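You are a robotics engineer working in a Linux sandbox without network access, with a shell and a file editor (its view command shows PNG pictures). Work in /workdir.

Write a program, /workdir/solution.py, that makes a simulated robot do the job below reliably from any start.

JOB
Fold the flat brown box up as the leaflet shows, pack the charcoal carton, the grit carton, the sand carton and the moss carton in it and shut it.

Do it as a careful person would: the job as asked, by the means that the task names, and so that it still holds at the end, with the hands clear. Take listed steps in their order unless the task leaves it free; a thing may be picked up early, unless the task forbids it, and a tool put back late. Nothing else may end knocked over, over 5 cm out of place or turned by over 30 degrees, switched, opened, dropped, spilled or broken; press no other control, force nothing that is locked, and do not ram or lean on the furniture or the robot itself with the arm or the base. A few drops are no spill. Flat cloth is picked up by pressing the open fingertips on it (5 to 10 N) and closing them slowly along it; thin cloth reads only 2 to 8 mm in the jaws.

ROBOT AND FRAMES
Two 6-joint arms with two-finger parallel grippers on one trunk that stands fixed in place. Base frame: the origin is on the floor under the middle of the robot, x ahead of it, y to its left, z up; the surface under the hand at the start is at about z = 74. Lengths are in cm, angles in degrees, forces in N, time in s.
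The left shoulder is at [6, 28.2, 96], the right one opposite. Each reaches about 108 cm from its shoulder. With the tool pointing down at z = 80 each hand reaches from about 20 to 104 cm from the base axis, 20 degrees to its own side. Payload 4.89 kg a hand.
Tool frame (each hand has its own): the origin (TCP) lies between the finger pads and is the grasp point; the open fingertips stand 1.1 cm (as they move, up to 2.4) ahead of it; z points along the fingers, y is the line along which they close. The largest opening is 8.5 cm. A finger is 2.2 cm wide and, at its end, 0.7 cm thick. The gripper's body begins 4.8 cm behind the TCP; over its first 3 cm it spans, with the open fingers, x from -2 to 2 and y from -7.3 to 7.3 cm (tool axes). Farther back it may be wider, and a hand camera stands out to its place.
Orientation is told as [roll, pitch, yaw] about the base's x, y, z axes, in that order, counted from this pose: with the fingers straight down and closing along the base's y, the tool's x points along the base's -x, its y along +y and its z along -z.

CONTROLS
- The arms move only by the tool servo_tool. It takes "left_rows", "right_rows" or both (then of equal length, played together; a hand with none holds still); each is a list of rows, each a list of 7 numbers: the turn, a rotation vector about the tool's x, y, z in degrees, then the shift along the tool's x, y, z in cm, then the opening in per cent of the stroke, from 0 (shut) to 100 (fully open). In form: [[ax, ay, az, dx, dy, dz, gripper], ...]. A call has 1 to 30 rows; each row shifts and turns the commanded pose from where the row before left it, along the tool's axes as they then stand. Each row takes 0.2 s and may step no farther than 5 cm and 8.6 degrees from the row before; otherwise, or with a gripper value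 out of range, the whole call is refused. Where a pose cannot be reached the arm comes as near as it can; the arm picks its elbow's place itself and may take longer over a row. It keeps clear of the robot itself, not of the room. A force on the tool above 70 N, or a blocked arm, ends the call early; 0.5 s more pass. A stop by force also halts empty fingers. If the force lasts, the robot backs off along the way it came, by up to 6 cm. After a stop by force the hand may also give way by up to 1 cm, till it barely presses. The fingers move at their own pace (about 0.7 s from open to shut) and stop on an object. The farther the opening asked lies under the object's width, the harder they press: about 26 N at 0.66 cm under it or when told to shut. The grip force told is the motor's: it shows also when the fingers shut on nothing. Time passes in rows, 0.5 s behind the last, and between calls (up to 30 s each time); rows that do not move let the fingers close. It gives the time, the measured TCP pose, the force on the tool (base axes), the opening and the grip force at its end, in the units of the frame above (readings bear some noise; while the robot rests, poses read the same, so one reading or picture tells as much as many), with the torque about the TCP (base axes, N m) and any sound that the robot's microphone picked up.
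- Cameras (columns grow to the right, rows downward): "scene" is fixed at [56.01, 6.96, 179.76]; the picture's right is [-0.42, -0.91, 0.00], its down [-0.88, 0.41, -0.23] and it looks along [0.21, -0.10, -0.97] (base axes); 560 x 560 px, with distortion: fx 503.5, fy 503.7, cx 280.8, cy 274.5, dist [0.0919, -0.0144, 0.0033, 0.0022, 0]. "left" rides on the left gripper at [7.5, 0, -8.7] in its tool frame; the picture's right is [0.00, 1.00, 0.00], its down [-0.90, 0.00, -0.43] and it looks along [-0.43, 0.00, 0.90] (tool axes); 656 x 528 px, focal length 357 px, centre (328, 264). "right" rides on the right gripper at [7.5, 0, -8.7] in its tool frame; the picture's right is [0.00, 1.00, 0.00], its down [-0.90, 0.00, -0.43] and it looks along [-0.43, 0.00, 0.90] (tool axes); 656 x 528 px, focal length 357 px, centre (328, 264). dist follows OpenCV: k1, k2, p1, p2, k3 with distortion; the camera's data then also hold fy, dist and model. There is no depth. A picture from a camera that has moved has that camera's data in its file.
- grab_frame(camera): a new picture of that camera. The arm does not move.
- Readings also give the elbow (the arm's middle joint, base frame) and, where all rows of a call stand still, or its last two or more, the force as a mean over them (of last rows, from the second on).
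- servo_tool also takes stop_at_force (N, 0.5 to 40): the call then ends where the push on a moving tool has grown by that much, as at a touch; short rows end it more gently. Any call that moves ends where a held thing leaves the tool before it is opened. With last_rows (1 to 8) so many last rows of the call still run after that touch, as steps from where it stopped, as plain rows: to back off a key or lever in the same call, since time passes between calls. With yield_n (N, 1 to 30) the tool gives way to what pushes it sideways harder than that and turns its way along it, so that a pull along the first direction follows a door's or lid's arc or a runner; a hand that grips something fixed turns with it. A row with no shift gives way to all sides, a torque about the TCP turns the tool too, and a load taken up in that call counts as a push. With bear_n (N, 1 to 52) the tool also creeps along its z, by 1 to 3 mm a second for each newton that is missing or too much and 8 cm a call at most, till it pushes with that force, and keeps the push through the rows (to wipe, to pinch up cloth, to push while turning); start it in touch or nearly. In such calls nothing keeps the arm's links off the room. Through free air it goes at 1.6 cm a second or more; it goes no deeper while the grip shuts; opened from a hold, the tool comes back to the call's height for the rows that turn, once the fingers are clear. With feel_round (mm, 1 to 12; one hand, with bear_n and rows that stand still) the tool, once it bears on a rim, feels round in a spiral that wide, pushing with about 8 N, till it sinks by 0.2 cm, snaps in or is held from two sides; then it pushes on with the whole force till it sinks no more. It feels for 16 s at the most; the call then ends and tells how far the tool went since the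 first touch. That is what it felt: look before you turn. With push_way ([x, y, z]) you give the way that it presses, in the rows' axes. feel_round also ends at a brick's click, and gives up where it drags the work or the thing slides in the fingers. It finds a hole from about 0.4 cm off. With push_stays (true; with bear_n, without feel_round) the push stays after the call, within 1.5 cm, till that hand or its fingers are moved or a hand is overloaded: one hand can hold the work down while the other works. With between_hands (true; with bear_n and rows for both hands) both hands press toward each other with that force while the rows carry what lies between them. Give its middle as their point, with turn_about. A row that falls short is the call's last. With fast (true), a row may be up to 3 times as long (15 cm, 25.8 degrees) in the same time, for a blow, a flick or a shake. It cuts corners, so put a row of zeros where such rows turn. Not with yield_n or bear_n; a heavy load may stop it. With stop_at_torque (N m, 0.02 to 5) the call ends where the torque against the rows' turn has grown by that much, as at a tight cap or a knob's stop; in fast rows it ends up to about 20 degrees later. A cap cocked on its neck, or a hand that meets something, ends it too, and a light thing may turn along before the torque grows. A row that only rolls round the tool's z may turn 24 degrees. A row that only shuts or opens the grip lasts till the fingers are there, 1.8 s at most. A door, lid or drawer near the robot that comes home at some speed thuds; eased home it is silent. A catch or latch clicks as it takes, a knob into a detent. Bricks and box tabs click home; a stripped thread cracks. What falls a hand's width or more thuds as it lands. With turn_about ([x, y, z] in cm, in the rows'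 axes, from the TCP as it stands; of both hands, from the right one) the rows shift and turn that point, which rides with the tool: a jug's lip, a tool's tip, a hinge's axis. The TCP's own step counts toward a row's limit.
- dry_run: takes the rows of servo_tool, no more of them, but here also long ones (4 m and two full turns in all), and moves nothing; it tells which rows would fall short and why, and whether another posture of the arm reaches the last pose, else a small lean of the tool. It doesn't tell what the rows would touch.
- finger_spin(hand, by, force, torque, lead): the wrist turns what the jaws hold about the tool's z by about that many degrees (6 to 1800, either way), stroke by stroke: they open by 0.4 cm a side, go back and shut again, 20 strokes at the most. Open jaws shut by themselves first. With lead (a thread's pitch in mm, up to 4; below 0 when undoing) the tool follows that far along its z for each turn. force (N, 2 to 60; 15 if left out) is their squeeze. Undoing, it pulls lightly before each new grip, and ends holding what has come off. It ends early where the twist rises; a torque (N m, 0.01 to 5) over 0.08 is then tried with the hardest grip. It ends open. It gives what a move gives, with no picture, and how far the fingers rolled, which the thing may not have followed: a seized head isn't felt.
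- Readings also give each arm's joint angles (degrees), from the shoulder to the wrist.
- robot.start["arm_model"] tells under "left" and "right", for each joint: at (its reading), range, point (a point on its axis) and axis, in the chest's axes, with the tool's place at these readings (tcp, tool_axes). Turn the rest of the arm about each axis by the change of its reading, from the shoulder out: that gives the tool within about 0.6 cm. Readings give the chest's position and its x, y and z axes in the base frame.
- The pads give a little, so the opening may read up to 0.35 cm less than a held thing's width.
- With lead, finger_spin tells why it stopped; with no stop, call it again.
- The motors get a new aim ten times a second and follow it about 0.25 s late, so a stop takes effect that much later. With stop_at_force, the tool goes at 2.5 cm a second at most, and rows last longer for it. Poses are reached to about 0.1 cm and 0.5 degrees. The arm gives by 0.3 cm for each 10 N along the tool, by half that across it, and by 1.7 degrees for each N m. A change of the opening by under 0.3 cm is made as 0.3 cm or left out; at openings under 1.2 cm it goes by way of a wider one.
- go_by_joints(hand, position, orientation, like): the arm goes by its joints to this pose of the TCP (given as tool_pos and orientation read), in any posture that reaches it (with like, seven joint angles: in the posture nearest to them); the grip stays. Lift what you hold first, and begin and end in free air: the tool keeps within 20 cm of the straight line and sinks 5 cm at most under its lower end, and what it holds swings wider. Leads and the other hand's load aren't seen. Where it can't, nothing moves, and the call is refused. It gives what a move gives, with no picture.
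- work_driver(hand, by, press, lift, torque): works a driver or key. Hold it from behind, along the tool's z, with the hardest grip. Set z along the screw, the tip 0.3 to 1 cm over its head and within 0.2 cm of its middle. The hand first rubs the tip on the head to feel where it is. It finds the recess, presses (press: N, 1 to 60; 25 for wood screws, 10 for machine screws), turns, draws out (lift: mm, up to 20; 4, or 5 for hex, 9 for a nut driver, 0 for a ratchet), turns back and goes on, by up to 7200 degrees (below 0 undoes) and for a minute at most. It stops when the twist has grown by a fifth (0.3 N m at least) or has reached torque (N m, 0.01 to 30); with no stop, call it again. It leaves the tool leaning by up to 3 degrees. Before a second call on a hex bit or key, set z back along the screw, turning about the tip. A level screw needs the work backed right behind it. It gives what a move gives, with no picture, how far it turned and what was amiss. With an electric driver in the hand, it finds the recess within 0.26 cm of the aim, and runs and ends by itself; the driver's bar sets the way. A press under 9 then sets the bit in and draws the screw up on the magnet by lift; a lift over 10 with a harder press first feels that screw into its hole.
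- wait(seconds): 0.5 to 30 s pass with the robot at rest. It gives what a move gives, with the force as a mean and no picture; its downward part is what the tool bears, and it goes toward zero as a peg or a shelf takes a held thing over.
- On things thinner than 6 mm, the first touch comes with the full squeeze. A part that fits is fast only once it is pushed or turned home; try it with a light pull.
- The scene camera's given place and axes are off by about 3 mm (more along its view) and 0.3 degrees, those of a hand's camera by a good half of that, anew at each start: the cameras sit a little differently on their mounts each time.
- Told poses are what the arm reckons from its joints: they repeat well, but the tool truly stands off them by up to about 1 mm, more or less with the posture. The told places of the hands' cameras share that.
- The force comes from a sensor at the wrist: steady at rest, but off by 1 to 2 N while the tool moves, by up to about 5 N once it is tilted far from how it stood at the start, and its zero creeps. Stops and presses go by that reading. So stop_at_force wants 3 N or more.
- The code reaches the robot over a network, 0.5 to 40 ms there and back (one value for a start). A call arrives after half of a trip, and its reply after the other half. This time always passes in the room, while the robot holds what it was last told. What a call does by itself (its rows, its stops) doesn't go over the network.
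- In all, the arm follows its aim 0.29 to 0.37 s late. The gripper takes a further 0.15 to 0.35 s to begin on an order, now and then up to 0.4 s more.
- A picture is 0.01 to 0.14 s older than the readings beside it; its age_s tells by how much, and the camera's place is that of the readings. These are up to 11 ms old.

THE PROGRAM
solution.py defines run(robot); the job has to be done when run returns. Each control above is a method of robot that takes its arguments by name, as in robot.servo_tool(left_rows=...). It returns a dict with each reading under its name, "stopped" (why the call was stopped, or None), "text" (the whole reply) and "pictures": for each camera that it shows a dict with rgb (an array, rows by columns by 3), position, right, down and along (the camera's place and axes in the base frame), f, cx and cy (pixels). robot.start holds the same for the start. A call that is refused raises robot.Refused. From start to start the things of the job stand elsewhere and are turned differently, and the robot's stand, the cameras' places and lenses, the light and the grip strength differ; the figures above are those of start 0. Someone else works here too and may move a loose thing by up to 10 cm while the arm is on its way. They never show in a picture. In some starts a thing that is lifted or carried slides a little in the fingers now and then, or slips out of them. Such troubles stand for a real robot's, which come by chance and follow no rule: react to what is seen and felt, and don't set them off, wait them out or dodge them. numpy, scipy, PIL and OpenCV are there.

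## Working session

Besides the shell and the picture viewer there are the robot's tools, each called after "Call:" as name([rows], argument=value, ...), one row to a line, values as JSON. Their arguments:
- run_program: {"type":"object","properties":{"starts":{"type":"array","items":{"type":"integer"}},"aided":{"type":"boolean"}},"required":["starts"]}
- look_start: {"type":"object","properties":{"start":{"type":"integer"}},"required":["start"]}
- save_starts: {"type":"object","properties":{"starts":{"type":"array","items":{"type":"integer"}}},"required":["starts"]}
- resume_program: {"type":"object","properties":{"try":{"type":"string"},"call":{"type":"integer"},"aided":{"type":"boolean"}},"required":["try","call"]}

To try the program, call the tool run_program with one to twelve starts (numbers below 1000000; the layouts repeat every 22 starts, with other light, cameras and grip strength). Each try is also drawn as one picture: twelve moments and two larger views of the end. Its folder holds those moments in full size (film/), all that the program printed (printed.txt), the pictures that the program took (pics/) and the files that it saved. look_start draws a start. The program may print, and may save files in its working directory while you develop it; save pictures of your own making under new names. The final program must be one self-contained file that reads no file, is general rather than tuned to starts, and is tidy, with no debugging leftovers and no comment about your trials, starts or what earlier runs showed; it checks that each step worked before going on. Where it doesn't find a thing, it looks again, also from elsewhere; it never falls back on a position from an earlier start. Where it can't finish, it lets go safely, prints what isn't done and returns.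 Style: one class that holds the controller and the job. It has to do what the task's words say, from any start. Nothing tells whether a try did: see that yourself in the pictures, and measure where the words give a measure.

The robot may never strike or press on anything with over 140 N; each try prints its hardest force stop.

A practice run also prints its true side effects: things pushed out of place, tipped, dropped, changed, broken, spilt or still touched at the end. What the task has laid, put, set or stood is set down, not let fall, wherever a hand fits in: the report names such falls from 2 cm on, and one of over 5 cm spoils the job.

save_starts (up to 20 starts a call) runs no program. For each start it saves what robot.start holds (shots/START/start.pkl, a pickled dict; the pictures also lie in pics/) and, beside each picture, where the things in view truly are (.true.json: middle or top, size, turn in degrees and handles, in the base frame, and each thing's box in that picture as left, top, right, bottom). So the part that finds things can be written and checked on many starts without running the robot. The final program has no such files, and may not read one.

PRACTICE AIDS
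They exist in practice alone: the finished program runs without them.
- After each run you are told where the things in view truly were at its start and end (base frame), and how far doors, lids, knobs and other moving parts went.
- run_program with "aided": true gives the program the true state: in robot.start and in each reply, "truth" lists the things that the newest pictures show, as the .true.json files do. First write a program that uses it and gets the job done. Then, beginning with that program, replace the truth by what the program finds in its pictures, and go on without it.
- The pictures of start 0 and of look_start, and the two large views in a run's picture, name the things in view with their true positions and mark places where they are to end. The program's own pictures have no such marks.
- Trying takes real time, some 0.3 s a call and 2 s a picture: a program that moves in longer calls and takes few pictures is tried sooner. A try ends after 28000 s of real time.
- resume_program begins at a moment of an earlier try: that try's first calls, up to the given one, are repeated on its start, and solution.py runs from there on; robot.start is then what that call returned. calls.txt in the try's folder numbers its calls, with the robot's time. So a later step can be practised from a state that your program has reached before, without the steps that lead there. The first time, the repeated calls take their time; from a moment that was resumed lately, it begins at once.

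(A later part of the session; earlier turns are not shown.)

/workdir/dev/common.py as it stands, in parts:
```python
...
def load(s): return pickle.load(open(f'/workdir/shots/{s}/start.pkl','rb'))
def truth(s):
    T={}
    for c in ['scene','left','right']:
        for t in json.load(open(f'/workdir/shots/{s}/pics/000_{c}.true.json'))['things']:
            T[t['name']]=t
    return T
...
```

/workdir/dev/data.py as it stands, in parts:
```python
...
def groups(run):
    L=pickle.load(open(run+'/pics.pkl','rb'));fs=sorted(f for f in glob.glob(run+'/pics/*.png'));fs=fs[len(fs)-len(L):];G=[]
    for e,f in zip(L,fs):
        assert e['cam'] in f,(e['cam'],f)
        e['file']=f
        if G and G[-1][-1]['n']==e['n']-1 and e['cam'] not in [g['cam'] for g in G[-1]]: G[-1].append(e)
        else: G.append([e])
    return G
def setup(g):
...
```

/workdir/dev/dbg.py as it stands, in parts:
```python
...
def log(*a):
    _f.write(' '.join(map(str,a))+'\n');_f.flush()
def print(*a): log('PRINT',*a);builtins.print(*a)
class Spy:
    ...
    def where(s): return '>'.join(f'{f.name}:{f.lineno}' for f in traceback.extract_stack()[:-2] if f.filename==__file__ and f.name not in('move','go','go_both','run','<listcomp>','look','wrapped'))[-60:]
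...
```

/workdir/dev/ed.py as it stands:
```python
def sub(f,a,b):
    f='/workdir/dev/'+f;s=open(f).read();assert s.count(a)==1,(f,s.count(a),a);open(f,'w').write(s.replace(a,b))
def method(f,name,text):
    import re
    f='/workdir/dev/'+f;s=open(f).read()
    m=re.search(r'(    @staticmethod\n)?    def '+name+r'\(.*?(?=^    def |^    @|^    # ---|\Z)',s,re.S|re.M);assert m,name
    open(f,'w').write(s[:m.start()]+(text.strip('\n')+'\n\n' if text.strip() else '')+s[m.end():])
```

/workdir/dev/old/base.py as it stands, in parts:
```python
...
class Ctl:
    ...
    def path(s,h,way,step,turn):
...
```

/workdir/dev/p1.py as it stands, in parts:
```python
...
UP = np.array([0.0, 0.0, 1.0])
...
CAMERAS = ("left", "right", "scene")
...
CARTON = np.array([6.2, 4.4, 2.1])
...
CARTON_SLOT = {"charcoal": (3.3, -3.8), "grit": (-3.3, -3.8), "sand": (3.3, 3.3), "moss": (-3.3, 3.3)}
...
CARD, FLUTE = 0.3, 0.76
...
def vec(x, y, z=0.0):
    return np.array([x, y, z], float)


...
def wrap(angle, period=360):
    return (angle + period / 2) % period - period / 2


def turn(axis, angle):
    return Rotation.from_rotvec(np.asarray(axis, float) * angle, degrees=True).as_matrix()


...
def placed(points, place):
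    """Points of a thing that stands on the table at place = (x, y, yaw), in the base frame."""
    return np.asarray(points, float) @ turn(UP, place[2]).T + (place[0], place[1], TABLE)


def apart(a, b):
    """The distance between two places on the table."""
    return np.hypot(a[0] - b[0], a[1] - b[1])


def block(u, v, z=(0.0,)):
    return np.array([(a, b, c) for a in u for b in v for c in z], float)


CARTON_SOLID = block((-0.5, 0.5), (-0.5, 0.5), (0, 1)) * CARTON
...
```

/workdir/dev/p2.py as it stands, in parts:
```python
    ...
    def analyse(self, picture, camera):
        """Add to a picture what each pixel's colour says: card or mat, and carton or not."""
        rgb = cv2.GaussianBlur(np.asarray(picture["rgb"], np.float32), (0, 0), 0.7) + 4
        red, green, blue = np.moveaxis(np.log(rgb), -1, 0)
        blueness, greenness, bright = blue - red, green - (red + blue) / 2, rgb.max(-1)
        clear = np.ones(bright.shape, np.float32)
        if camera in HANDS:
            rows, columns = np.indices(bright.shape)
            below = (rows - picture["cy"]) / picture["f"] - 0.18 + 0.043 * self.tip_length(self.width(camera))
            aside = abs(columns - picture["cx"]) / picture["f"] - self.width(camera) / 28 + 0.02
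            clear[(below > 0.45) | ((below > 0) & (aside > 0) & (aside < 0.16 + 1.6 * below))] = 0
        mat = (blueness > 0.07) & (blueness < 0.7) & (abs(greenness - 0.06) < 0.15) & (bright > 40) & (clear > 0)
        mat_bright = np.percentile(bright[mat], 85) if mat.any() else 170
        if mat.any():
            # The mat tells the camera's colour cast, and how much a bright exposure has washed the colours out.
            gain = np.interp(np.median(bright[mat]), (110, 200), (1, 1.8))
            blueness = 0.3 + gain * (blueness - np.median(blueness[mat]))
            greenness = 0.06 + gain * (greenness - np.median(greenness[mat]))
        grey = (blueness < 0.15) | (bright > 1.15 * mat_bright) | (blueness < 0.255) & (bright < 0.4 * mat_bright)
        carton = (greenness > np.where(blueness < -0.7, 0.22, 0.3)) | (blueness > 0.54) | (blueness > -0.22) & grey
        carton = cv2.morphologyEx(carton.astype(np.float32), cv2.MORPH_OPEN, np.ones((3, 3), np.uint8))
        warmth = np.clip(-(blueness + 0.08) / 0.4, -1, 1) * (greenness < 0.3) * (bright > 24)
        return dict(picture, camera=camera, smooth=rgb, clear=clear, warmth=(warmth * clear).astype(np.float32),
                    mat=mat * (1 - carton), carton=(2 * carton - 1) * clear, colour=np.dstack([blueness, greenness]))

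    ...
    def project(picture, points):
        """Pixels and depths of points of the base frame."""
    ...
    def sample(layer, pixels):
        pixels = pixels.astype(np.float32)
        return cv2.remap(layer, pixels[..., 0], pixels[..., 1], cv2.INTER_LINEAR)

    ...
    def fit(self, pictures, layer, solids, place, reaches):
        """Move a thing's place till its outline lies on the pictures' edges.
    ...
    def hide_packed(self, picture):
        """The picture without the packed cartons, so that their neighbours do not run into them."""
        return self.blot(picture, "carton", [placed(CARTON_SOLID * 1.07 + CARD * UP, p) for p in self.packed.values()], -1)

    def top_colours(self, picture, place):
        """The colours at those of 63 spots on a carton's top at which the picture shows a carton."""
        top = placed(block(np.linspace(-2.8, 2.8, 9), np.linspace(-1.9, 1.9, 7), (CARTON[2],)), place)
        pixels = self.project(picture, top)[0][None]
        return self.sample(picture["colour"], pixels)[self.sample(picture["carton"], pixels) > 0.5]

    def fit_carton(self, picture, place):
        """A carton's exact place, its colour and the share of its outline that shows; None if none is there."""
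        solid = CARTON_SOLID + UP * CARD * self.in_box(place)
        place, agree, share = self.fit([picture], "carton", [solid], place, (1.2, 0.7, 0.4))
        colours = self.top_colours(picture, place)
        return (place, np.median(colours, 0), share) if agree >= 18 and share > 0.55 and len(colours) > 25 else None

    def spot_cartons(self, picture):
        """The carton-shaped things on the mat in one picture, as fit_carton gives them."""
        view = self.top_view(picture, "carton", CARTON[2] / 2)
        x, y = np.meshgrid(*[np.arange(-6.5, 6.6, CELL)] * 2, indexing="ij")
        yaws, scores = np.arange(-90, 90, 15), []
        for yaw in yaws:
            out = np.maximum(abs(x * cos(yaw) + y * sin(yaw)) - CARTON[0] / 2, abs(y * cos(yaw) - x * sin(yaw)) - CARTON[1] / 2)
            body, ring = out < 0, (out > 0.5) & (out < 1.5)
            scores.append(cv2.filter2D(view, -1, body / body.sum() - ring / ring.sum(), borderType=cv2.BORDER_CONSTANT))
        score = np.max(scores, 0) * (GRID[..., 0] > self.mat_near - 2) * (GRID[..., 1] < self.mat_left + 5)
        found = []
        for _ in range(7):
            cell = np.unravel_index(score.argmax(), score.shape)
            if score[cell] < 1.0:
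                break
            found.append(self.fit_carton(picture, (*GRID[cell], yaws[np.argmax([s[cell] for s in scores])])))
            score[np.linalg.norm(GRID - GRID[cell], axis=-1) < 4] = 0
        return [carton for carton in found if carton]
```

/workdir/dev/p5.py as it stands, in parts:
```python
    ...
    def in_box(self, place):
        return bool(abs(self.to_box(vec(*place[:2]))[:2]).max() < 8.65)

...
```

```bash
cd /workdir/dev && cat > cset.py <<'E'
# builds an index of pictures with true carton places
from data import *
import json
items=[]
for run in sorted(glob.glob('../runs/0[3-9]*')+glob.glob('../runs/1*')):
    if not os.path.exists(run+'/pics.pkl') or int(run[8:11])<33: continue
    try: G=groups(run)
    except Exception as e: continue
    seen=set()
    for g in G:
        w=g[-1]['where'].split('>')[-1];T=g[-1]['T']
        if not T or not('survey' in w or 'pick' in w): continue
        C={k[:-7]:np.array([*t['centre'][:2],t['yaw']]) for k,t in T.items() if 'carton' in k}
        if len(C)<4: continue
        key=(str([np.round(c[:2]/2).tolist() for c in C.values()]),len(g[-1]['creases']),str(np.round(np.array(json.load(open(g[0]['file'][:-3]+'json'))['position'])/3)))
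        if key in seen: continue
        seen.add(key);items.append(g)
for d in sorted(glob.glob('../shots/*')):
    n=int(d.split('/')[-1]);T=truth(n)
    F=[t['centre'][1] for c in CAMERAS for t in json.load(open(f'{d}/pics/000_{c}.true.json'))['things'] if t['name']=='finial']
    b=T['flat brown box']
    items.append([dict(n=0,cam=c,where='start',T=T,box=np.array([*b['centre'][:2],wrap(b['yaw']-180)]),creases={},width=dict(left=8.5,right=8.5),mat=(66.5 if n%22 in(4,7,16) else 61.8,min(F)-8.3),packed={},file=f'{d}/pics/000_{c}.png') for c in CAMERAS])
pickle.dump(items,open('cset.pkl','wb'));print(len(items))
E
python3 cset.py; cat > t.py <<'E'
from data import *
items=pickle.load(open('cset.pkl','rb'))
ims=[]
for g in items:
    if 'start' !=g[0]['where'] and not any(k in g[0]['file'] for k in('065_','056_start21')): continue
    if 'pick' in g[0]['where']: continue
    B,P,t,C=setup(g[:2])
    if 'charcoal' not in C: continue
    p=P[0];c=C['charcoal'];px=B.project(p,vec(*c[:2],75))[0]
    if not(50<px[0]<606 and 50<px[1]<478) or p['clear'][int(px[1]),int(px[0])]==0: continue
    r=B.fit([p],'carton',[CARTON_SOLID],c,(1.2,.7,.4))
    if r[2]>.8: continue
    x,y=px.astype(int);a=np.asarray(p['rgb'])[y-50:y+50,x-50:x+50,::-1];m=cv2.cvtColor(((p['carton'][y-50:y+50,x-50:x+50]+1)*127).astype(np.uint8),cv2.COLOR_GRAY2BGR)
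    ims.append(cv2.resize(np.hstack([a,m]),None,fx=1.4,fy=1.4));print(g[0]['file'][3:],round(r[2],2),end='; ')
ims=ims[:30]
while len(ims)%5: ims.append(ims[0]*0)
cv2.imwrite('a.png',np.vstack([np.hstack(ims[i:i+5]) for i in range(0,len(ims),5)]))
E
python3 t.py | cut -c1-600
```

```text
Traceback (most recent call last):
  File "/workdir/dev/cset.py", line 22, in <module>
    items.append([dict(n=0,cam=c,where='start',T=T,box=np.array([*b['centre'][:2],wrap(b['yaw']-180)]),creases={},width=dict(left=8.5,right=8.5),mat=(66.5 if n%22 in(4,7,16) else 61.8,min(F)-8.3),packed={},file=f'{d}/pics/000_{c}.png') for c in CAMERAS])
                                                                                                                                                                                        ~~~^^^
ValueError: min() iterable argument is empty
Traceback (most recent call last):
  File "/workdir/dev/t.py", line 2, in <module>
    items=pickle.load(open('cset.pkl','rb'))
                      ~~~~^^^^^^^^^^^^^^^^^
FileNotFoundError: [Errno 2] No such file or directory: 'cset.pkl'
```

View /workdir/dev/a.png

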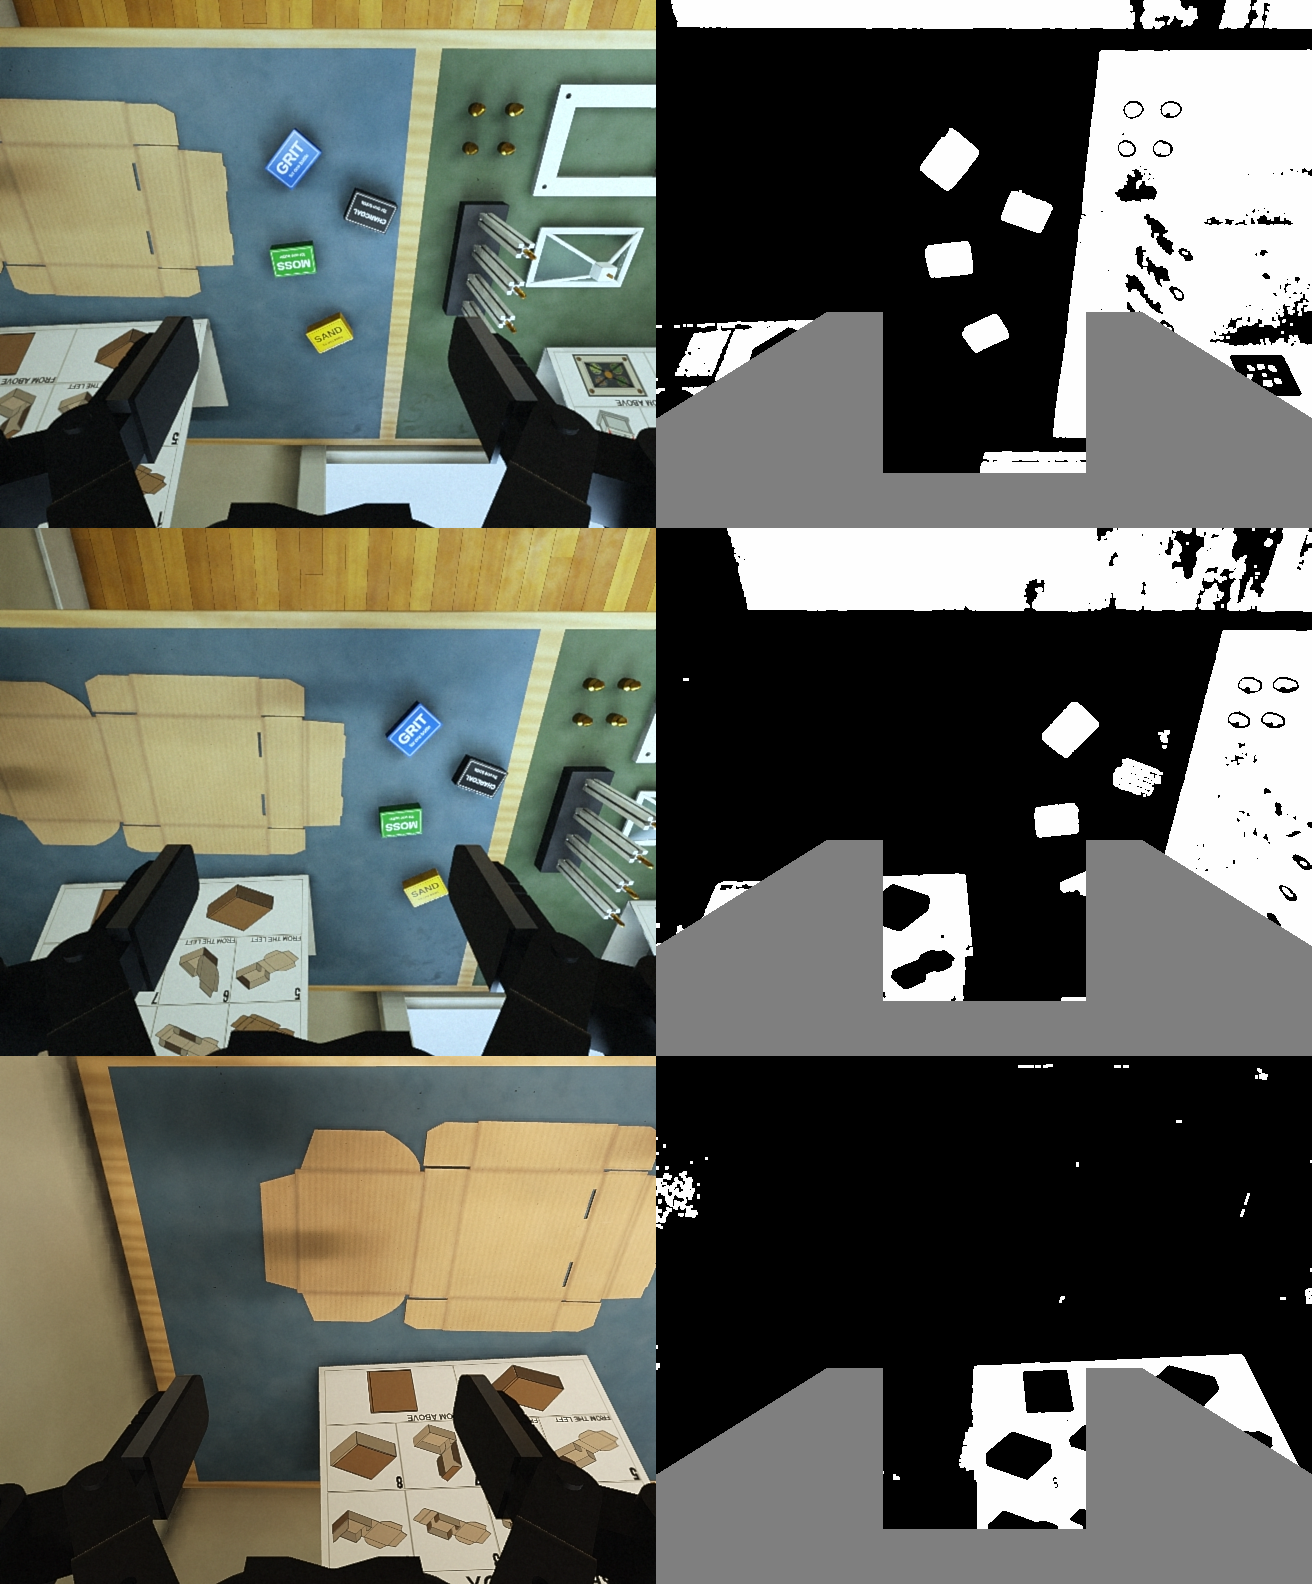

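```bash
cd /workdir/dev && sed -i "s|open(f'{d}/pics/000_{c}.true.json')|open(f'../shots/{n%22}/pics/000_{c}.true.json')|" cset.py && python3 cset.py && python3 t.py | cut -c1-1500 | sed 's/runs.//g; s/pics.//g; s/_left.png//g'
```

```text
276
056_start21/002 0.53; 056_start21/006 0.5; 056_start21/010 0.5; 056_start21/014 0.52; 056_start21/018 0.48; 056_start21/129 0.5; 056_start21/133 0.5; 056_start21/137 0.39; 056_start21/141 0.56; 056_start21/145 0.48; 056_start21/183 0.46; 056_start21/207 0.5; 056_start21/211 0.48; 056_start21/215 0.59; 056_start21/219 0.58; 056_start21/223 0.5; 065_start1/227 0.74; 065_start1/241 0.67; 065_start1/261 0.78; 065_start5/002 0.68; 065_start5/006 0.7; 065_start5/010 0.63; 065_start5/014 0.63; 065_start5/018 0.59; 065_start5/039 0.74; 065_start5/084 0.59; 065_start5/088 0.68; 065_start5/092 0.63; 065_start5/096 0.59; 065_start5/161 0.57; 065_start5/165 0.65; 065_start5/169 0.63; 065_start5/173 0.57; 065_start5/193 0.63; 065_start5/373 0.63; 065_start5/377 0.7; 065_start5/381 0.59; 065_sta
```

```bash
cd /workdir/dev && cat > t.py <<'E'
from data import *
import collections
items=pickle.load(open('cset.pkl','rb'))
ims=[];cnt=collections.Counter()
for g in items[::-1]:
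    run=g[0]['file'].split('/')[2]
    if 'pick' in g[0]['where']: continue
    B,P,t,C=setup(g[:2])
    for n,c in C.items():
        p=P[0];px=B.project(p,vec(*c[:2],75))[0]
        if n in B.packed or cnt[run,n]>=1 or not(50<px[0]<606 and 50<px[1]<478) or p['clear'][int(px[1])-25:int(px[1])+25,int(px[0])-25:int(px[0])+25].min()==0: continue
        r=B.fit([B.hide_packed(p)],'carton',[CARTON_SOLID],c,(1.2,.7,.4))
        if r[2]>.75 and apart(r[0],c)<.6: continue
        cnt[run,n]+=1
        x,y=px.astype(int);a=np.asarray(p['rgb'])[y-50:y+50,x-50:x+50,::-1];m=cv2.cvtColor(((p['carton'][y-50:y+50,x-50:x+50]+1)*127).astype(np.uint8),cv2.COLOR_GRAY2BGR)
        im=cv2.resize(np.hstack([a,m]),None,fx=1.6,fy=1.6);cv2.putText(im,run+' '+g[0]['file'][-12:-9],(2,12),0,.45,(0,0,255));ims.append(im)
print(len(ims));ims=ims[:28]
while len(ims)%4: ims.append(ims[0]*0)
cv2.imwrite('a.png',np.vstack([np.hstack(ims[i:i+4]) for i in range(0,len(ims),4)]))
E
python3 t.py
```

```text
52
```

View /workdir/dev/a.png

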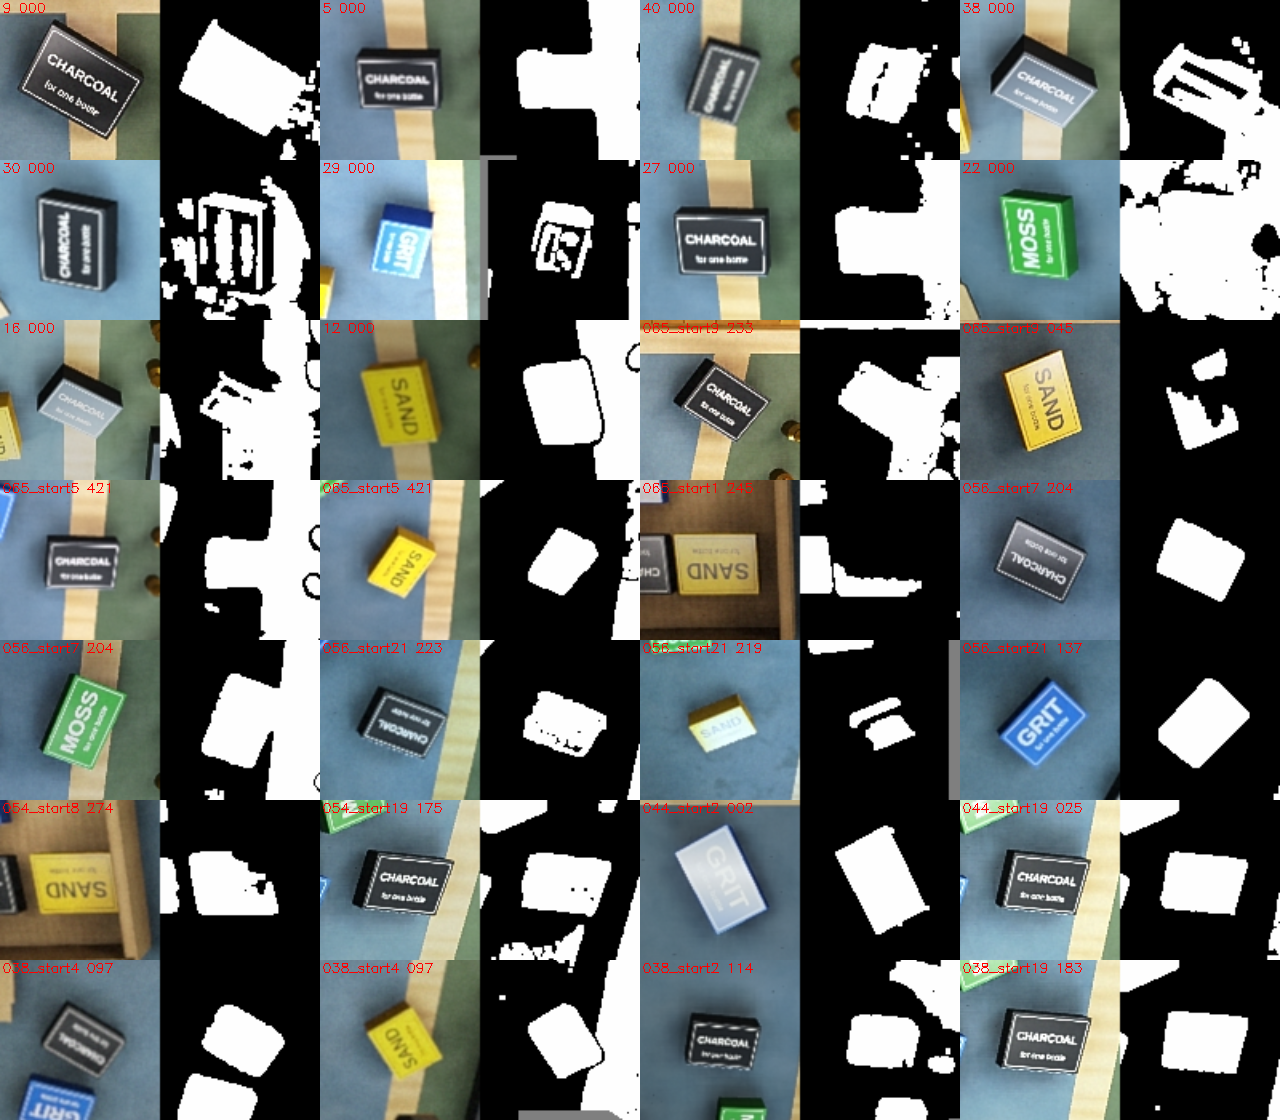

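```bash
cd /workdir/dev && cp p2.py old/p2_065.py && cat > e.py <<'E'
from ed import *
method('p2.py','hide_packed','')
method('p2.py','top_colours','''    def rims(self, picture, place, reach, cell):
        """Spots round a place, and how well edges frame the top of a carton that lies at each, turned as the place is."""
        steps = np.arange(-reach - 4, reach + 4, cell)
        spots = placed(np.dstack([*np.meshgrid(steps, steps, indexing="ij"), np.full((len(steps),) * 2, CARTON[2])]), place)
        pixels = self.project(picture, spots + UP * CARD * self.in_box(place))[0]
        patch = np.log(20 + self.sample(picture["smooth"], pixels))
        lengthwise, crosswise = (np.einsum("ijc,ijc->ij", slope, slope) for slope in np.gradient(patch, cell, axis=(0, 1)))
        grain = (lengthwise - crosswise) / (lengthwise + crosswise + 0.15) * (self.sample(picture["clear"], pixels) > 0.99)
        sides = []
        for axis, sign in ((0, 1), (1, -1)):
            strip = [int(length / cell) | 1 for length in (CARTON[1 - axis] - 0.6, 0.35)]
            edge = cv2.blur(sign * grain, tuple(strip[::sign]), borderType=cv2.BORDER_CONSTANT)
            sides += [np.roll(edge, way * round((CARTON[axis] / 2 - 0.1) / cell), axis) for way in (-1, 1)]
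        inner = (slice(round(4 / cell), -round(4 / cell)),) * 2
        return spots[inner][..., :2], (np.mean(sides, 0) + np.min(sides, 0))[inner] / 2
''')
method('p2.py','fit_carton','''    def fit_carton(self, picture, place):
        """The exact place of a carton near a place, its colour and how clearly it shows."""
        best = (-1, place)
        for yaw in place[2] + np.arange(-12, 13, 1.5):
            spots, score = self.rims(picture, (*place[:2], yaw), 1.5, 0.1)
            best = max(best, (score.max(), (*spots.reshape(-1, 2)[score.argmax()], yaw)), key=lambda found: found[0])
        top = placed(block(np.linspace(-2.8, 2.8, 15), np.linspace(-1.9, 1.9, 11), (CARTON[2],)), best[1])
        return np.array(best[1]), np.median(self.sample(picture["colour"], self.project(picture, top)[0][None])[0], 0), best[0]
''')
method('p2.py','spot_cartons','''    def spot_cartons(self, picture):
        """The carton-shaped things on the mat in one picture, as fit_carton gives them."""
        peaks = []
        for yaw in range(-90, 90, 9):
            spots, score = self.rims(picture, (self.mat_near + 21, self.mat_left - 21, yaw), 36, 0.2)
            keep = (score == cv2.dilate(score, np.ones((15, 15)))) & (score > 0.25)
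            keep &= (abs(spots[..., 0] - self.mat_near - 21) < 23) & (spots[..., 1] < self.mat_left + 5)
            peaks += [(value, (*spot, yaw)) for value, spot in zip(score[keep], spots[keep])]
        peaks.sort(reverse=True)
        places = [place for i, (_, place) in enumerate(peaks) if all(apart(place, other) > 3 for _, other in peaks[:i])]
        return [self.fit_carton(picture, place) for place in places[:8]]
''')
sub('p2.py','''        mat_bright = np.percentile(bright[mat], 85) if mat.any() else 170
''','''        mat_bright = np.median(bright[mat]) if mat.any() else 150
''')
sub('p2.py','gain = np.interp(np.median(bright[mat]), (110','gain = np.interp(mat_bright, (110')
s=open('p2.py').read();i=s.index('        grey = (blueness');j=s.index('        warmth = np.clip')
s=s[:i]+s[j:]
s=s.replace('mat=mat * (1 - carton), carton=(2 * carton - 1) * clear, colour=np.dstack([blueness, greenness]))','''mat=(mat & (abs(blueness - 0.35) < 0.2)).astype(np.float32),
                    colour=np.dstack([blueness, greenness, np.log(bright / mat_bright)]))''')
s=s.replace('''        clear = np.ones(bright.shape, np.float32)
''','''        clear = np.pad(np.ones_like(bright[3:-3, 3:-3]), 3)
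''')
open('p2.py','w').write(s)
E
python3 e.py; cat > ct.py <<'E'
import os;os.environ['OMP_NUM_THREADS']='1';os.environ['OPENBLAS_NUM_THREADS']='1'
from data import *
import multiprocessing as mp
cv2.setNumThreads(1)
def one(g):
    B,P,t,C=setup(g);R=[]
    for p,e in zip(P,g):
        S=B.spot_cartons(p);used=set()
        for n,c in C.items():
            px=B.project(p,placed(CARTON_SOLID,c))[0][None]
            vis=B.sample(p['clear'],px).min()>.9
            m=[i for i,s in enumerate(S) if apart(s[0],c)<2];used|=set(m)
            if m or vis: R.append(dict(f=e['file'],cam=p['camera'],n=n,vis=vis,c=c,s=S[m[0]] if m else None,inbox=B.in_box(c),w=e['where'],px=px.mean(1)[0]))
        R+=[dict(f=e['file'],cam=p['camera'],n='false',s=s,w=e['where'],px=B.project(p,vec(*s[0][:2],76))[0]) for i,s in enumerate(S) if i not in used]
    return R
if __name__=='__main__':
    items=pickle.load(open('cset.pkl','rb'))[::int(sys.argv[1])];t=time.time()
    R=sum(mp.Pool().map(one,items),[]);pickle.dump(R,open('ct.pkl','wb'));print(time.time()-t,len(items))
E
cat > cr.py <<'E'
from data import *
R=pickle.load(open('ct.pkl','rb'))
for cam in CAMERAS:
    for n in list(CARTON_SLOT)+['false']:
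        r=[x for x in R if x['cam']==cam and x['n']==n and x.get('vis',True)]
        if not r: continue
        sc=np.array([x['s'][2] if x['s'] else 0 for x in r]);o=f'{cam} {n} {len(r)} hist {np.histogram(sc,[0,.01,.3,.4,.5,.6,.7,.8,1])[0]}'
        g=[x for x in r if x['s'] and x['s'][2]>.45]
        if n!='false' and g: o+=f" err {np.percentile([apart(x['s'][0],x['c']) for x in g],[50,95,100])} yaw {np.percentile([abs(wrap(x['s'][0][2]-x['c'][2],180)) for x in g],[50,95,100])}"
        print(o)
for n in CARTON_SLOT: print(n,*np.percentile([x['s'][1] for x in R if x['n']==n and x['s'] and x['s'][2]>.45],[0,5,50,95,100],axis=0).T)
def crops(L):
    ims=[]
    for x in L[:48]:
        im=cv2.copyMakeBorder(cv2.imread(x['f']),60,60,60,60,0);a,b=np.clip(x['px'],0,None).astype(int);im=cv2.resize(im[b:b+120,a:a+120],(150,150))
        cv2.putText(im,x['f'].split('/')[2].replace('start','')+' '+x['f'].split('/')[-1][:5],(2,12),0,.42,(0,0,255));cv2.putText(im,x['n'][:2]+' %.2f'%(x['s'][2] if x['s'] else 0),(2,145),0,.45,(0,0,255));ims.append(im)
    while len(ims)%8: ims.append(ims[0]*0)
    return np.vstack([np.hstack(ims[i:i+8]) for i in range(0,len(ims),8)])
def uniq(L):
    s=set();o=[]
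    for x in L:
        k=(x['f'].split('/')[2],x['n'])
        if k not in s: s.add(k);o.append(x)
    return o
sc=lambda x:x['s'][2] if x['s'] else 0
cv2.imwrite('a.png',np.vstack([crops(uniq(sorted([x for x in R if x['n']!='false' and x['vis'] and x['cam']=='left'],key=sc))[:24]),crops(uniq(sorted([x for x in R if x['n']=='false'],key=sc)[::-1])[:16])]))
E
python3 ct.py 2 && python3 cr.py
```

```text
85.87123656272888 138
left charcoal 114 hist [ 1  0  0  0  3 30 50 30] err [0.3  0.54 1.86] yaw [1.  2.5 3.5]
left grit 104 hist [ 3  1  1  0  1  4 19 75] err [0.17 0.42 0.58] yaw [0.5 2.  3. ]
left sand 102 hist [ 0  0  2  0  2  0  5 93] err [0.21 0.47 0.78] yaw [0.5 1.5 3. ]
left moss 93 hist [ 0  0  0  0  1 13 30 49] err [0.14 0.44 0.55] yaw [0.5 2.2 4. ]
left false 299 hist [  0  71 103 107  17   1   0   0]
right charcoal 12 hist [0 0 0 1 0 1 7 3] err [0.3  0.67 0.91] yaw [0.5 2.  2.5]
right grit 19 hist [ 2  0  2  1  0  0  1 13] err [0.11 0.85 1.44] yaw [ 0.5  28.35 87.5 ]
right sand 19 hist [ 0  0  0  0  0  0  0 19] err [0.21 0.42 0.83] yaw [0.5  1.05 1.5 ]
right moss 22 hist [ 0  0  0  1  0  0  8 13] err [0.22 0.63 0.7 ] yaw [0.5 1.5 3. ]
right false 366 hist [  0  80 110 131  33  12   0   0]
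scene charcoal 98 hist [20  2  4  8  0 31 25  8] err [0.36 1.35 1.95] yaw [ 1.   2.5 17. ]
scene grit 103 hist [33  3  3  7  4 14  5 34] err [0.27 0.96 1.99] yaw [ 0.5  2.5 87.5]
scene sand 98 hist [27  0  1  0  2  5 19 44] err [0.19 1.01 1.84] yaw [0.5 1.5 3. ]
scene moss 108 hist [27  0  1  4  3  7 20 46] err [0.21 1.01 1.9 ] yaw [0.5 2.5 3. ]
scene false 382 hist [  0  92 150  99  38   2   1   0]
charcoal [-0.21 -0.09  0.01  0.1   0.24] [-0.04 -0.02 -0.    0.01  0.05] [-1.35 -0.85 -0.45  0.14  0.68]
grit [-0.    0.24  0.7   1.07  1.25] [-0.06 -0.03  0.02  0.11  0.2 ] [0.23 0.39 0.58 0.81 0.89]
sand [-2.99 -2.3  -1.75 -1.07 -0.18] [-0.    0.41  0.74  0.98  1.29] [0.27 0.42 0.62 1.01 1.1 ]
moss [-0.2  -0.14 -0.04  0.04  0.14] [0.06 0.25 0.52 0.73 0.85] [0.09 0.25 0.44 0.73 0.82]
```

View /workdir/dev/a.png

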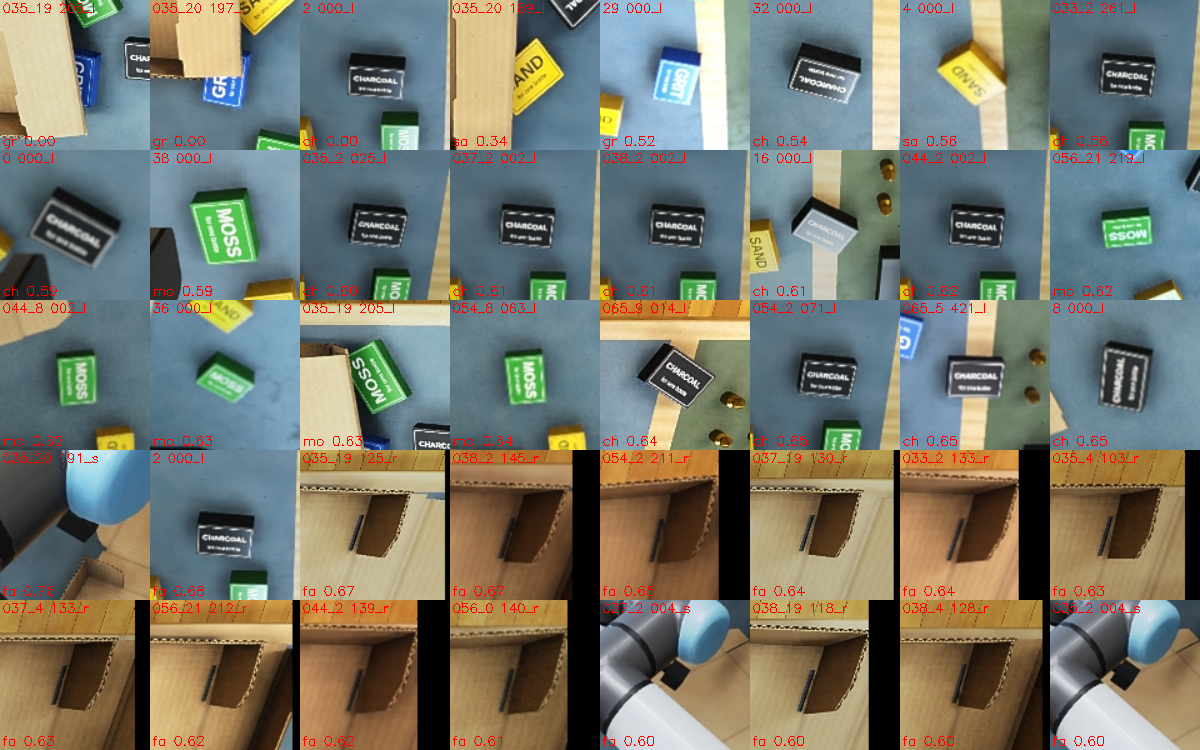

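```bash
cd /workdir/dev && cat > e.py <<'E'
from ed import *
method('p2.py','rims','''    def rims(self, picture, spots, cell):
        """For a level grid of spots, how clear an edge runs along each side of a carton's outline round them."""
        pixels = self.project(picture, spots)[0]
        patch = np.log(20 + self.sample(picture["smooth"], pixels))
        lengthwise, crosswise = (np.einsum("ijc,ijc->ij", slope, slope) for slope in np.gradient(patch, cell, axis=(0, 1)))
        grain = (lengthwise - crosswise) / (lengthwise + crosswise + 0.15) * (self.sample(picture["clear"], pixels) > 0.99)
        sides = []
        for axis, sign in ((0, 1), (1, -1)):
            strip = [int(length / cell) | 1 for length in (CARTON[1 - axis] - 0.6, 0.35)]
            edge = cv2.blur(sign * grain, tuple(strip[::sign]))
            sides.append([np.roll(edge, way * round((CARTON[axis] / 2 - 0.1) / cell), axis) for way in (-1, 1)])
        return np.array(sides)

    def carton_scores(self, picture, place, reach, cell):
        """Spots round a place, and how well the picture's edges fit a carton at each that is turned as the place is."""
        steps = np.arange(-reach - 4, reach + 4, cell)
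        grid = np.dstack([*np.meshgrid(steps, steps, indexing="ij"), np.full((len(steps),) * 2, CARD * self.in_box(place))])
        spots, eye = placed(grid, place), (picture["position"] - vec(*place[:2])) @ turn(UP, place[2])
        top, foot = (self.rims(picture, spots + z * UP, cell) for z in (CARTON[2], 0))
        sides = [*top[0], *top[1]] + [np.where(eye[axis] > grid[..., axis], *foot[axis]) for axis in (0, 1)]
        inner = (slice(round(4 / cell), -round(4 / cell)),) * 2
        return spots[inner][..., :2], (0.7 * np.mean(sides, 0) + 0.3 * np.min(sides, 0))[inner]
''')
sub('p2.py','self.rims(picture, (*place[:2], yaw), 1.5, 0.1)','self.carton_scores(picture, (*place[:2], yaw), 1.5, 0.1)')
sub('p2.py','self.rims(picture, (self.mat_near + 21, self.mat_left - 21, yaw), 36, 0.2)','self.carton_scores(picture, (*middle, yaw), np.linalg.norm(half), 0.22)')
sub('p2.py','''        peaks = []
''','''        low, high, peaks = np.array([self.mat_near - 2, self.box[1] - 12]), np.array([106, self.mat_left + 5]), []
        middle, half = (low + high) / 2, (high - low) / 2
''')
sub('p2.py',''' & (score > 0.25)
            keep &= (abs(spots[..., 0] - self.mat_near - 21) < 23) & (spots[..., 1] < self.mat_left + 5)
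''',''' & (score > 0.3) & (abs(spots - middle) < half).all(-1)
''')
E
python3 e.py; sed -i 's/for p,e in zip(P,g):/for p,e in zip(P,g[:2]):/' ct.py; python3 ct.py 2 && python3 cr.py; python3 - <<'E'
import pickle,numpy as np
np.set_printoptions(precision=2,suppress=True)
R=pickle.load(open('/workdir/dev/ct.pkl','rb'))
for x in sorted([x for x in R if x['n']=='false'],key=lambda x:-x['s'][2])[:30:2]: print(x['f'][8:],x['s'])
print()
for x in R:
    if x['n']!='false' and x['s'] and x['s'][2]>.5 and np.hypot(*(x['s'][0]-x['c'])[:2])>.65: print(x['f'][8:],x['n'],x['vis'],x['s'],x['c'])
E
```

```text
91.06205415725708 138
left charcoal 114 hist [ 0  0  0  0  4 22 58 30] err [0.2  0.46 0.52] yaw [0.5 2.  2.5]
left grit 104 hist [ 5  0  0  0  0  2 21 76] err [0.17 0.29 0.66] yaw [1. 2. 2.]
left sand 102 hist [ 0  0  0  2  0  5  3 92] err [0.2  0.38 0.7 ] yaw [0.5  1.47 2.  ]
left moss 93 hist [ 0  0  0  0  0  4 23 66] err [0.14 0.34 0.58] yaw [0.5 1.5 2.5]
left false 332 hist [  0  97 194  31  10   0   0   0]
right charcoal 12 hist [1 0 0 0 0 0 9 2] err [0.14 0.55 0.88] yaw [1.  2.  2.5]
right grit 19 hist [4 0 0 1 0 0 7 7] err [0.24 0.62 0.64] yaw [1.25 3.   3.  ]
right sand 19 hist [ 0  0  0  0  0  0  2 17] err [0.21 0.4  0.79] yaw [0.5  1.05 1.5 ]
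right moss 22 hist [ 0  0  1  0  0  0  3 18] err [0.23 0.65 0.66] yaw [0.5 1.5 1.5]
right false 247 hist [  0  71 131  40   5   0   0   0]
charcoal [-0.2  -0.1  -0.01  0.07  0.14] [-0.04 -0.02 -0.    0.01  0.01] [-1.06 -0.79 -0.31  0.33  0.68]
grit [-0.    0.17  0.65  0.9   1.15] [-0.06 -0.02  0.    0.11  0.17] [0.23 0.37 0.57 0.82 0.89]
sand [-2.98 -2.36 -1.61 -0.8  -0.18] [-0.    0.32  0.72  0.97  1.28] [0.27 0.41 0.63 1.03 1.1 ]
moss [-0.2  -0.15 -0.05  0.04  0.07] [0.06 0.22 0.49 0.65 1.05] [0.07 0.2  0.46 0.76 0.83]
/32/pics/000_right.png (array([ 68.32, -28.66, -87.  ]), array([-0.64,  0.08,  0.4 ]), np.float32(0.57443905))
/27/pics/000_right.png (array([ 65.16, -30.11,  78.  ]), array([-0.55,  0.09,  0.56]), np.float32(0.5723585))
065_start9/pics/037_left.png (array([ 71.22,  -7.15, -94.5 ]), array([-0.51,  0.11,  0.55]), np.float32(0.5317171))
056_start21/pics/010_left.png (array([ 69.74, -12.23, -93.  ]), array([-0.66,  0.1 ,  0.28]), np.float32(0.52066404))
044_start2/pics/025_left.png (array([70.67, -9.42, 58.5 ]), array([-0.51,  0.08,  0.48]), np.float32(0.51715314))
065_start5/pics/092_left.png (array([70.49, -8.26, 75.  ]), array([-0.67,  0.09,  0.44]), np.float32(0.51281303))
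035_start2/pics/025_left.png (array([70.67, -9.4 , 58.5 ]), array([-0.51,  0.08,  0.49]), np.float32(0.5121729))
/41/pics/000_right.png (array([ 69.56, -12.5 ,  72.  ]), array([-0.57,  0.07,  0.74]), np.float32(0.5099473))
056_start21/pics/011_right.png (array([ 69.96, -34.89, -88.5 ]), array([-0.47,  0.1 ,  0.92]), np.float32(0.48925346))
054_start2/pics/072_right.png (array([ 79.74, -34.23, -93.  ]), array([-0.52,  0.09,  0.86]), np.float32(0.48709533))
065_start5/pics/085_right.png (array([ 65.74, -30.62,  79.5 ]), array([-0.48,  0.09,  0.79]), np.float32(0.47369814))
033_start19/pics/002_left.png (array([77.58,  8.65, 69.  ]), array([-0.6 ,  0.1 ,  0.35]), np.float32(0.46550733))
065_start9/pics/007_right.png (array([ 70.46, -30.26, -88.5 ]), array([-0.36,  0.1 ,  0.81]), np.float32(0.46489638))
065_start9/pics/046_right.png (array([ 70.59, -30.14, -87.  ]), array([-0.42,  0.1 ,  0.84]), np.float32(0.4573999))
044_start2/pics/138_left.png (array([ 64.35, -18.75,  -6.  ]), array([-0.72,  0.06, -0.43]), np.float32(0.4509378))

037_start4/pics/002_left.png grit True (array([90.22,  3.99, 75.  ]), array([ 0.73, -0.02,  0.49]), np.float32(0.7740822)) [  90.8    4.3 -106. ]
037_start4/pics/002_left.png sand True (array([89.81, 20.09, 34.5 ]), array([-1.77,  0.8 ,  0.54]), np.float32(0.8479513)) [  90.4   20.4 -145. ]
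037_start4/pics/003_right.png moss True (array([99.4 ,  5.97, 72.  ]), array([0.04, 0.41, 0.45]), np.float32(0.8584921)) [99.8  6.5 72. ]
038_start4/pics/002_left.png sand True (array([89.77, 20.08, 34.5 ]), array([-1.76,  0.8 ,  0.54]), np.float32(0.8527492)) [  90.4   20.4 -145. ]
038_start4/pics/003_right.png moss True (array([99.44,  5.96, 70.5 ]), array([0.04, 0.42, 0.45]), np.float32(0.8298224)) [99.8  6.5 72. ]
056_start7/pics/003_right.png sand True (array([92.93,  7.49, 78.  ]), array([-1.23,  0.52,  0.73]), np.float32(0.87075794)) [93.6  7.9 78. ]
/34/pics/000_right.png charcoal True (array([75.89,  4.18, 43.5 ]), array([ 0.08, -0.02, -0.11]), np.float32(0.75621235)) [76.5  4.8 45. ]
/4/pics/000_left.png sand True (array([89.78, 20.19, 34.5 ]), array([-1.2 ,  0.45,  0.41]), np.float32(0.6583553)) [  90.4   20.4 -145. ]
```

```bash
cd /workdir/dev && cat > e.py <<'E'
from ed import *
method('p2.py','fit_carton','''    def fit_carton(self, picture, place):
        """The exact place of a carton near a place, its colour and how clearly it shows; None if none is there."""
        fits = []
        for yaw in place[2] + np.arange(-12, 13, 1.5):
            spots, score = self.carton_scores(picture, (*place[:2], yaw), 1.5, 0.1)
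            fits.append((score.max(), (*spots.reshape(-1, 2)[score.argmax()], yaw)))
        clarity, place = max(fits)
        body = placed(block(np.linspace(-2.7, 2.7, 12), np.linspace(-1.8, 1.8, 9), (0.3, 1.2, 2.1)), place)
        pixels = self.project(picture, body)[0][None]
        white = self.sample(picture["smooth"], pixels).min(-1)
        colour = np.median(self.sample(picture["colour"], pixels)[white <= np.percentile(white, 30)], 0)
        like_card = colour[0] < -0.25 and colour[1] < 0.2
        return (np.array(place), colour, clarity) if clarity > (0.65 if like_card else 0.5) else None
''')
sub('p2.py','''        return [self.fit_carton(picture, place) for place in places[:8]]''','''        return list(filter(None, (self.fit_carton(picture, place) for place in places[:8])))''')
sub('p2.py',', np.log(bright / mat_bright)]',']')
sub('p2.py','''        mat_bright = np.median(bright[mat]) if mat.any() else 150
''','')
sub('p2.py','gain = np.interp(mat_bright, (110','gain = np.interp(np.median(bright[mat]), (110')
E
python3 e.py; python3 ct.py 1 && python3 cr.py | grep -v false; python3 - <<'E'
import pickle,numpy as np
np.set_printoptions(precision=2,suppress=True)
R=pickle.load(open('/workdir/dev/ct.pkl','rb'))
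for x in sorted([x for x in R if x['n']=='false'],key=lambda x:-x['s'][2])[:12]: print(x['f'][8:],x['s'])
for cam in('left','right'):
  for n in('charcoal','grit','sand','moss'):
    print(cam,n,np.array([x['s'][2] if x['s'] else 0 for x in R if x['n']==n and x['inbox'] and x['cam']==cam and 'survey' in x['w']])[:22])
print([(x['f'][8:],x['n']) for x in R if x['n']!='false' and x['vis'] and not x['s'] and x['cam']=='left'])
E
```

```text
161.54626727104187 276
left charcoal 233 hist [  0   0   0   0   5  43 127  58] err [0.17 0.46 0.52] yaw [0.5 2.  3. ]
left grit 221 hist [  9   0   0   0   0   4  41 167] err [0.16 0.39 0.66] yaw [0.5 2.  2.5]
left sand 210 hist [  2   0   0   0   0   9   7 192] err [0.2  0.42 0.7 ] yaw [0.5 1.5 2. ]
left moss 197 hist [  1   0   0   0   0   7  49 140] err [0.13 0.45 0.62] yaw [0.5 1.5 2.5]
right charcoal 34 hist [ 1  0  0  0  0 13 17  3] err [0.17 0.71 0.88] yaw [0.5 1.9 2.5]
right grit 46 hist [ 9  0  0  0  0  4 16 17] err [0.23 0.64 0.64] yaw [1. 3. 3.]
right sand 51 hist [ 2  0  0  0  0  0  5 44] err [0.21 0.35 0.79] yaw [0.5 1.  1.5]
right moss 43 hist [ 1  0  0  0  0  1  6 35] err [0.23 0.66 0.68] yaw [0.5 1.5 1.5]
charcoal [-0.17 -0.1   0.02  0.14  0.28] [-0.03 -0.02 -0.    0.01  0.04]
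grit [0.02 0.54 1.18 1.7  2.16] [-0.11 -0.02  0.06  0.2   0.32]
sand [-3.37 -2.75 -1.96 -1.32 -0.18] [0.07 0.5  0.8  1.19 1.38]
moss [-0.2  -0.15 -0.06  0.03  0.11] [0.02 0.41 0.81 1.1  1.54]
065_start5/pics/377_left.png (array([64.71, 13.26,  0.  ]), array([0.37, 0.05]), np.float32(0.5192297))
left charcoal [0.74 0.74 0.77 0.76 0.58 0.75 0.74 0.73 0.74 0.8  0.76 0.78 0.79 0.78
 0.78 0.75 0.74 0.78 0.77 0.8  0.8  0.77]
left grit [0.88 0.88 0.88 0.89 0.89 0.9  0.9  0.87 0.89 0.89 0.89 0.9  0.89 0.88
 0.89 0.91 0.87 0.88 0.89 0.92 0.91 0.87]
left sand [0.86 0.79 0.84 0.87 0.87 0.66 0.64 0.63 0.89 0.89 0.89 0.84 0.87 0.83
 0.87 0.86 0.85]
left moss [0.87 0.9  0.92 0.94 0.92]
right charcoal [0.72 0.74 0.72 0.79 0.77 0.81 0.79 0.75 0.67 0.69 0.67 0.67 0.68 0.67
 0.66 0.67 0.68 0.68 0.68 0.66 0.65 0.71]
right grit [0.73 0.73 0.73 0.71 0.8  0.75 0.76 0.69 0.69 0.69 0.7  0.76 0.78 0.77
 0.78 0.8  0.8  0.8  0.8  0.76 0.84 0.78]
right sand [0.84 0.77 0.79 0.78 0.78 0.91 0.91 0.9  0.89 0.88 0.88 0.85 0.9  0.79
 0.82 0.83 0.83]
right moss [0.87 0.86 0.86 0.83 0.79]
[('035_start19/pics/201_left.png', 'grit'), ('035_start19/pics/201_left.png', 'moss'), ('035_start19/pics/205_left.png', 'grit'), ('035_start19/pics/229_left.png', 'grit'), ('035_start19/pics/233_left.png', 'grit'), ('035_start19/pics/237_left.png', 'grit'), ('035_start20/pics/181_left.png', 'grit'), ('035_start20/pics/181_left.png', 'sand'), ('035_start20/pics/185_left.png', 'grit'), ('035_start20/pics/189_left.png', 'grit'), ('035_start20/pics/189_left.png', 'sand'), ('035_start20/pics/197_left.png', 'grit')]
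```

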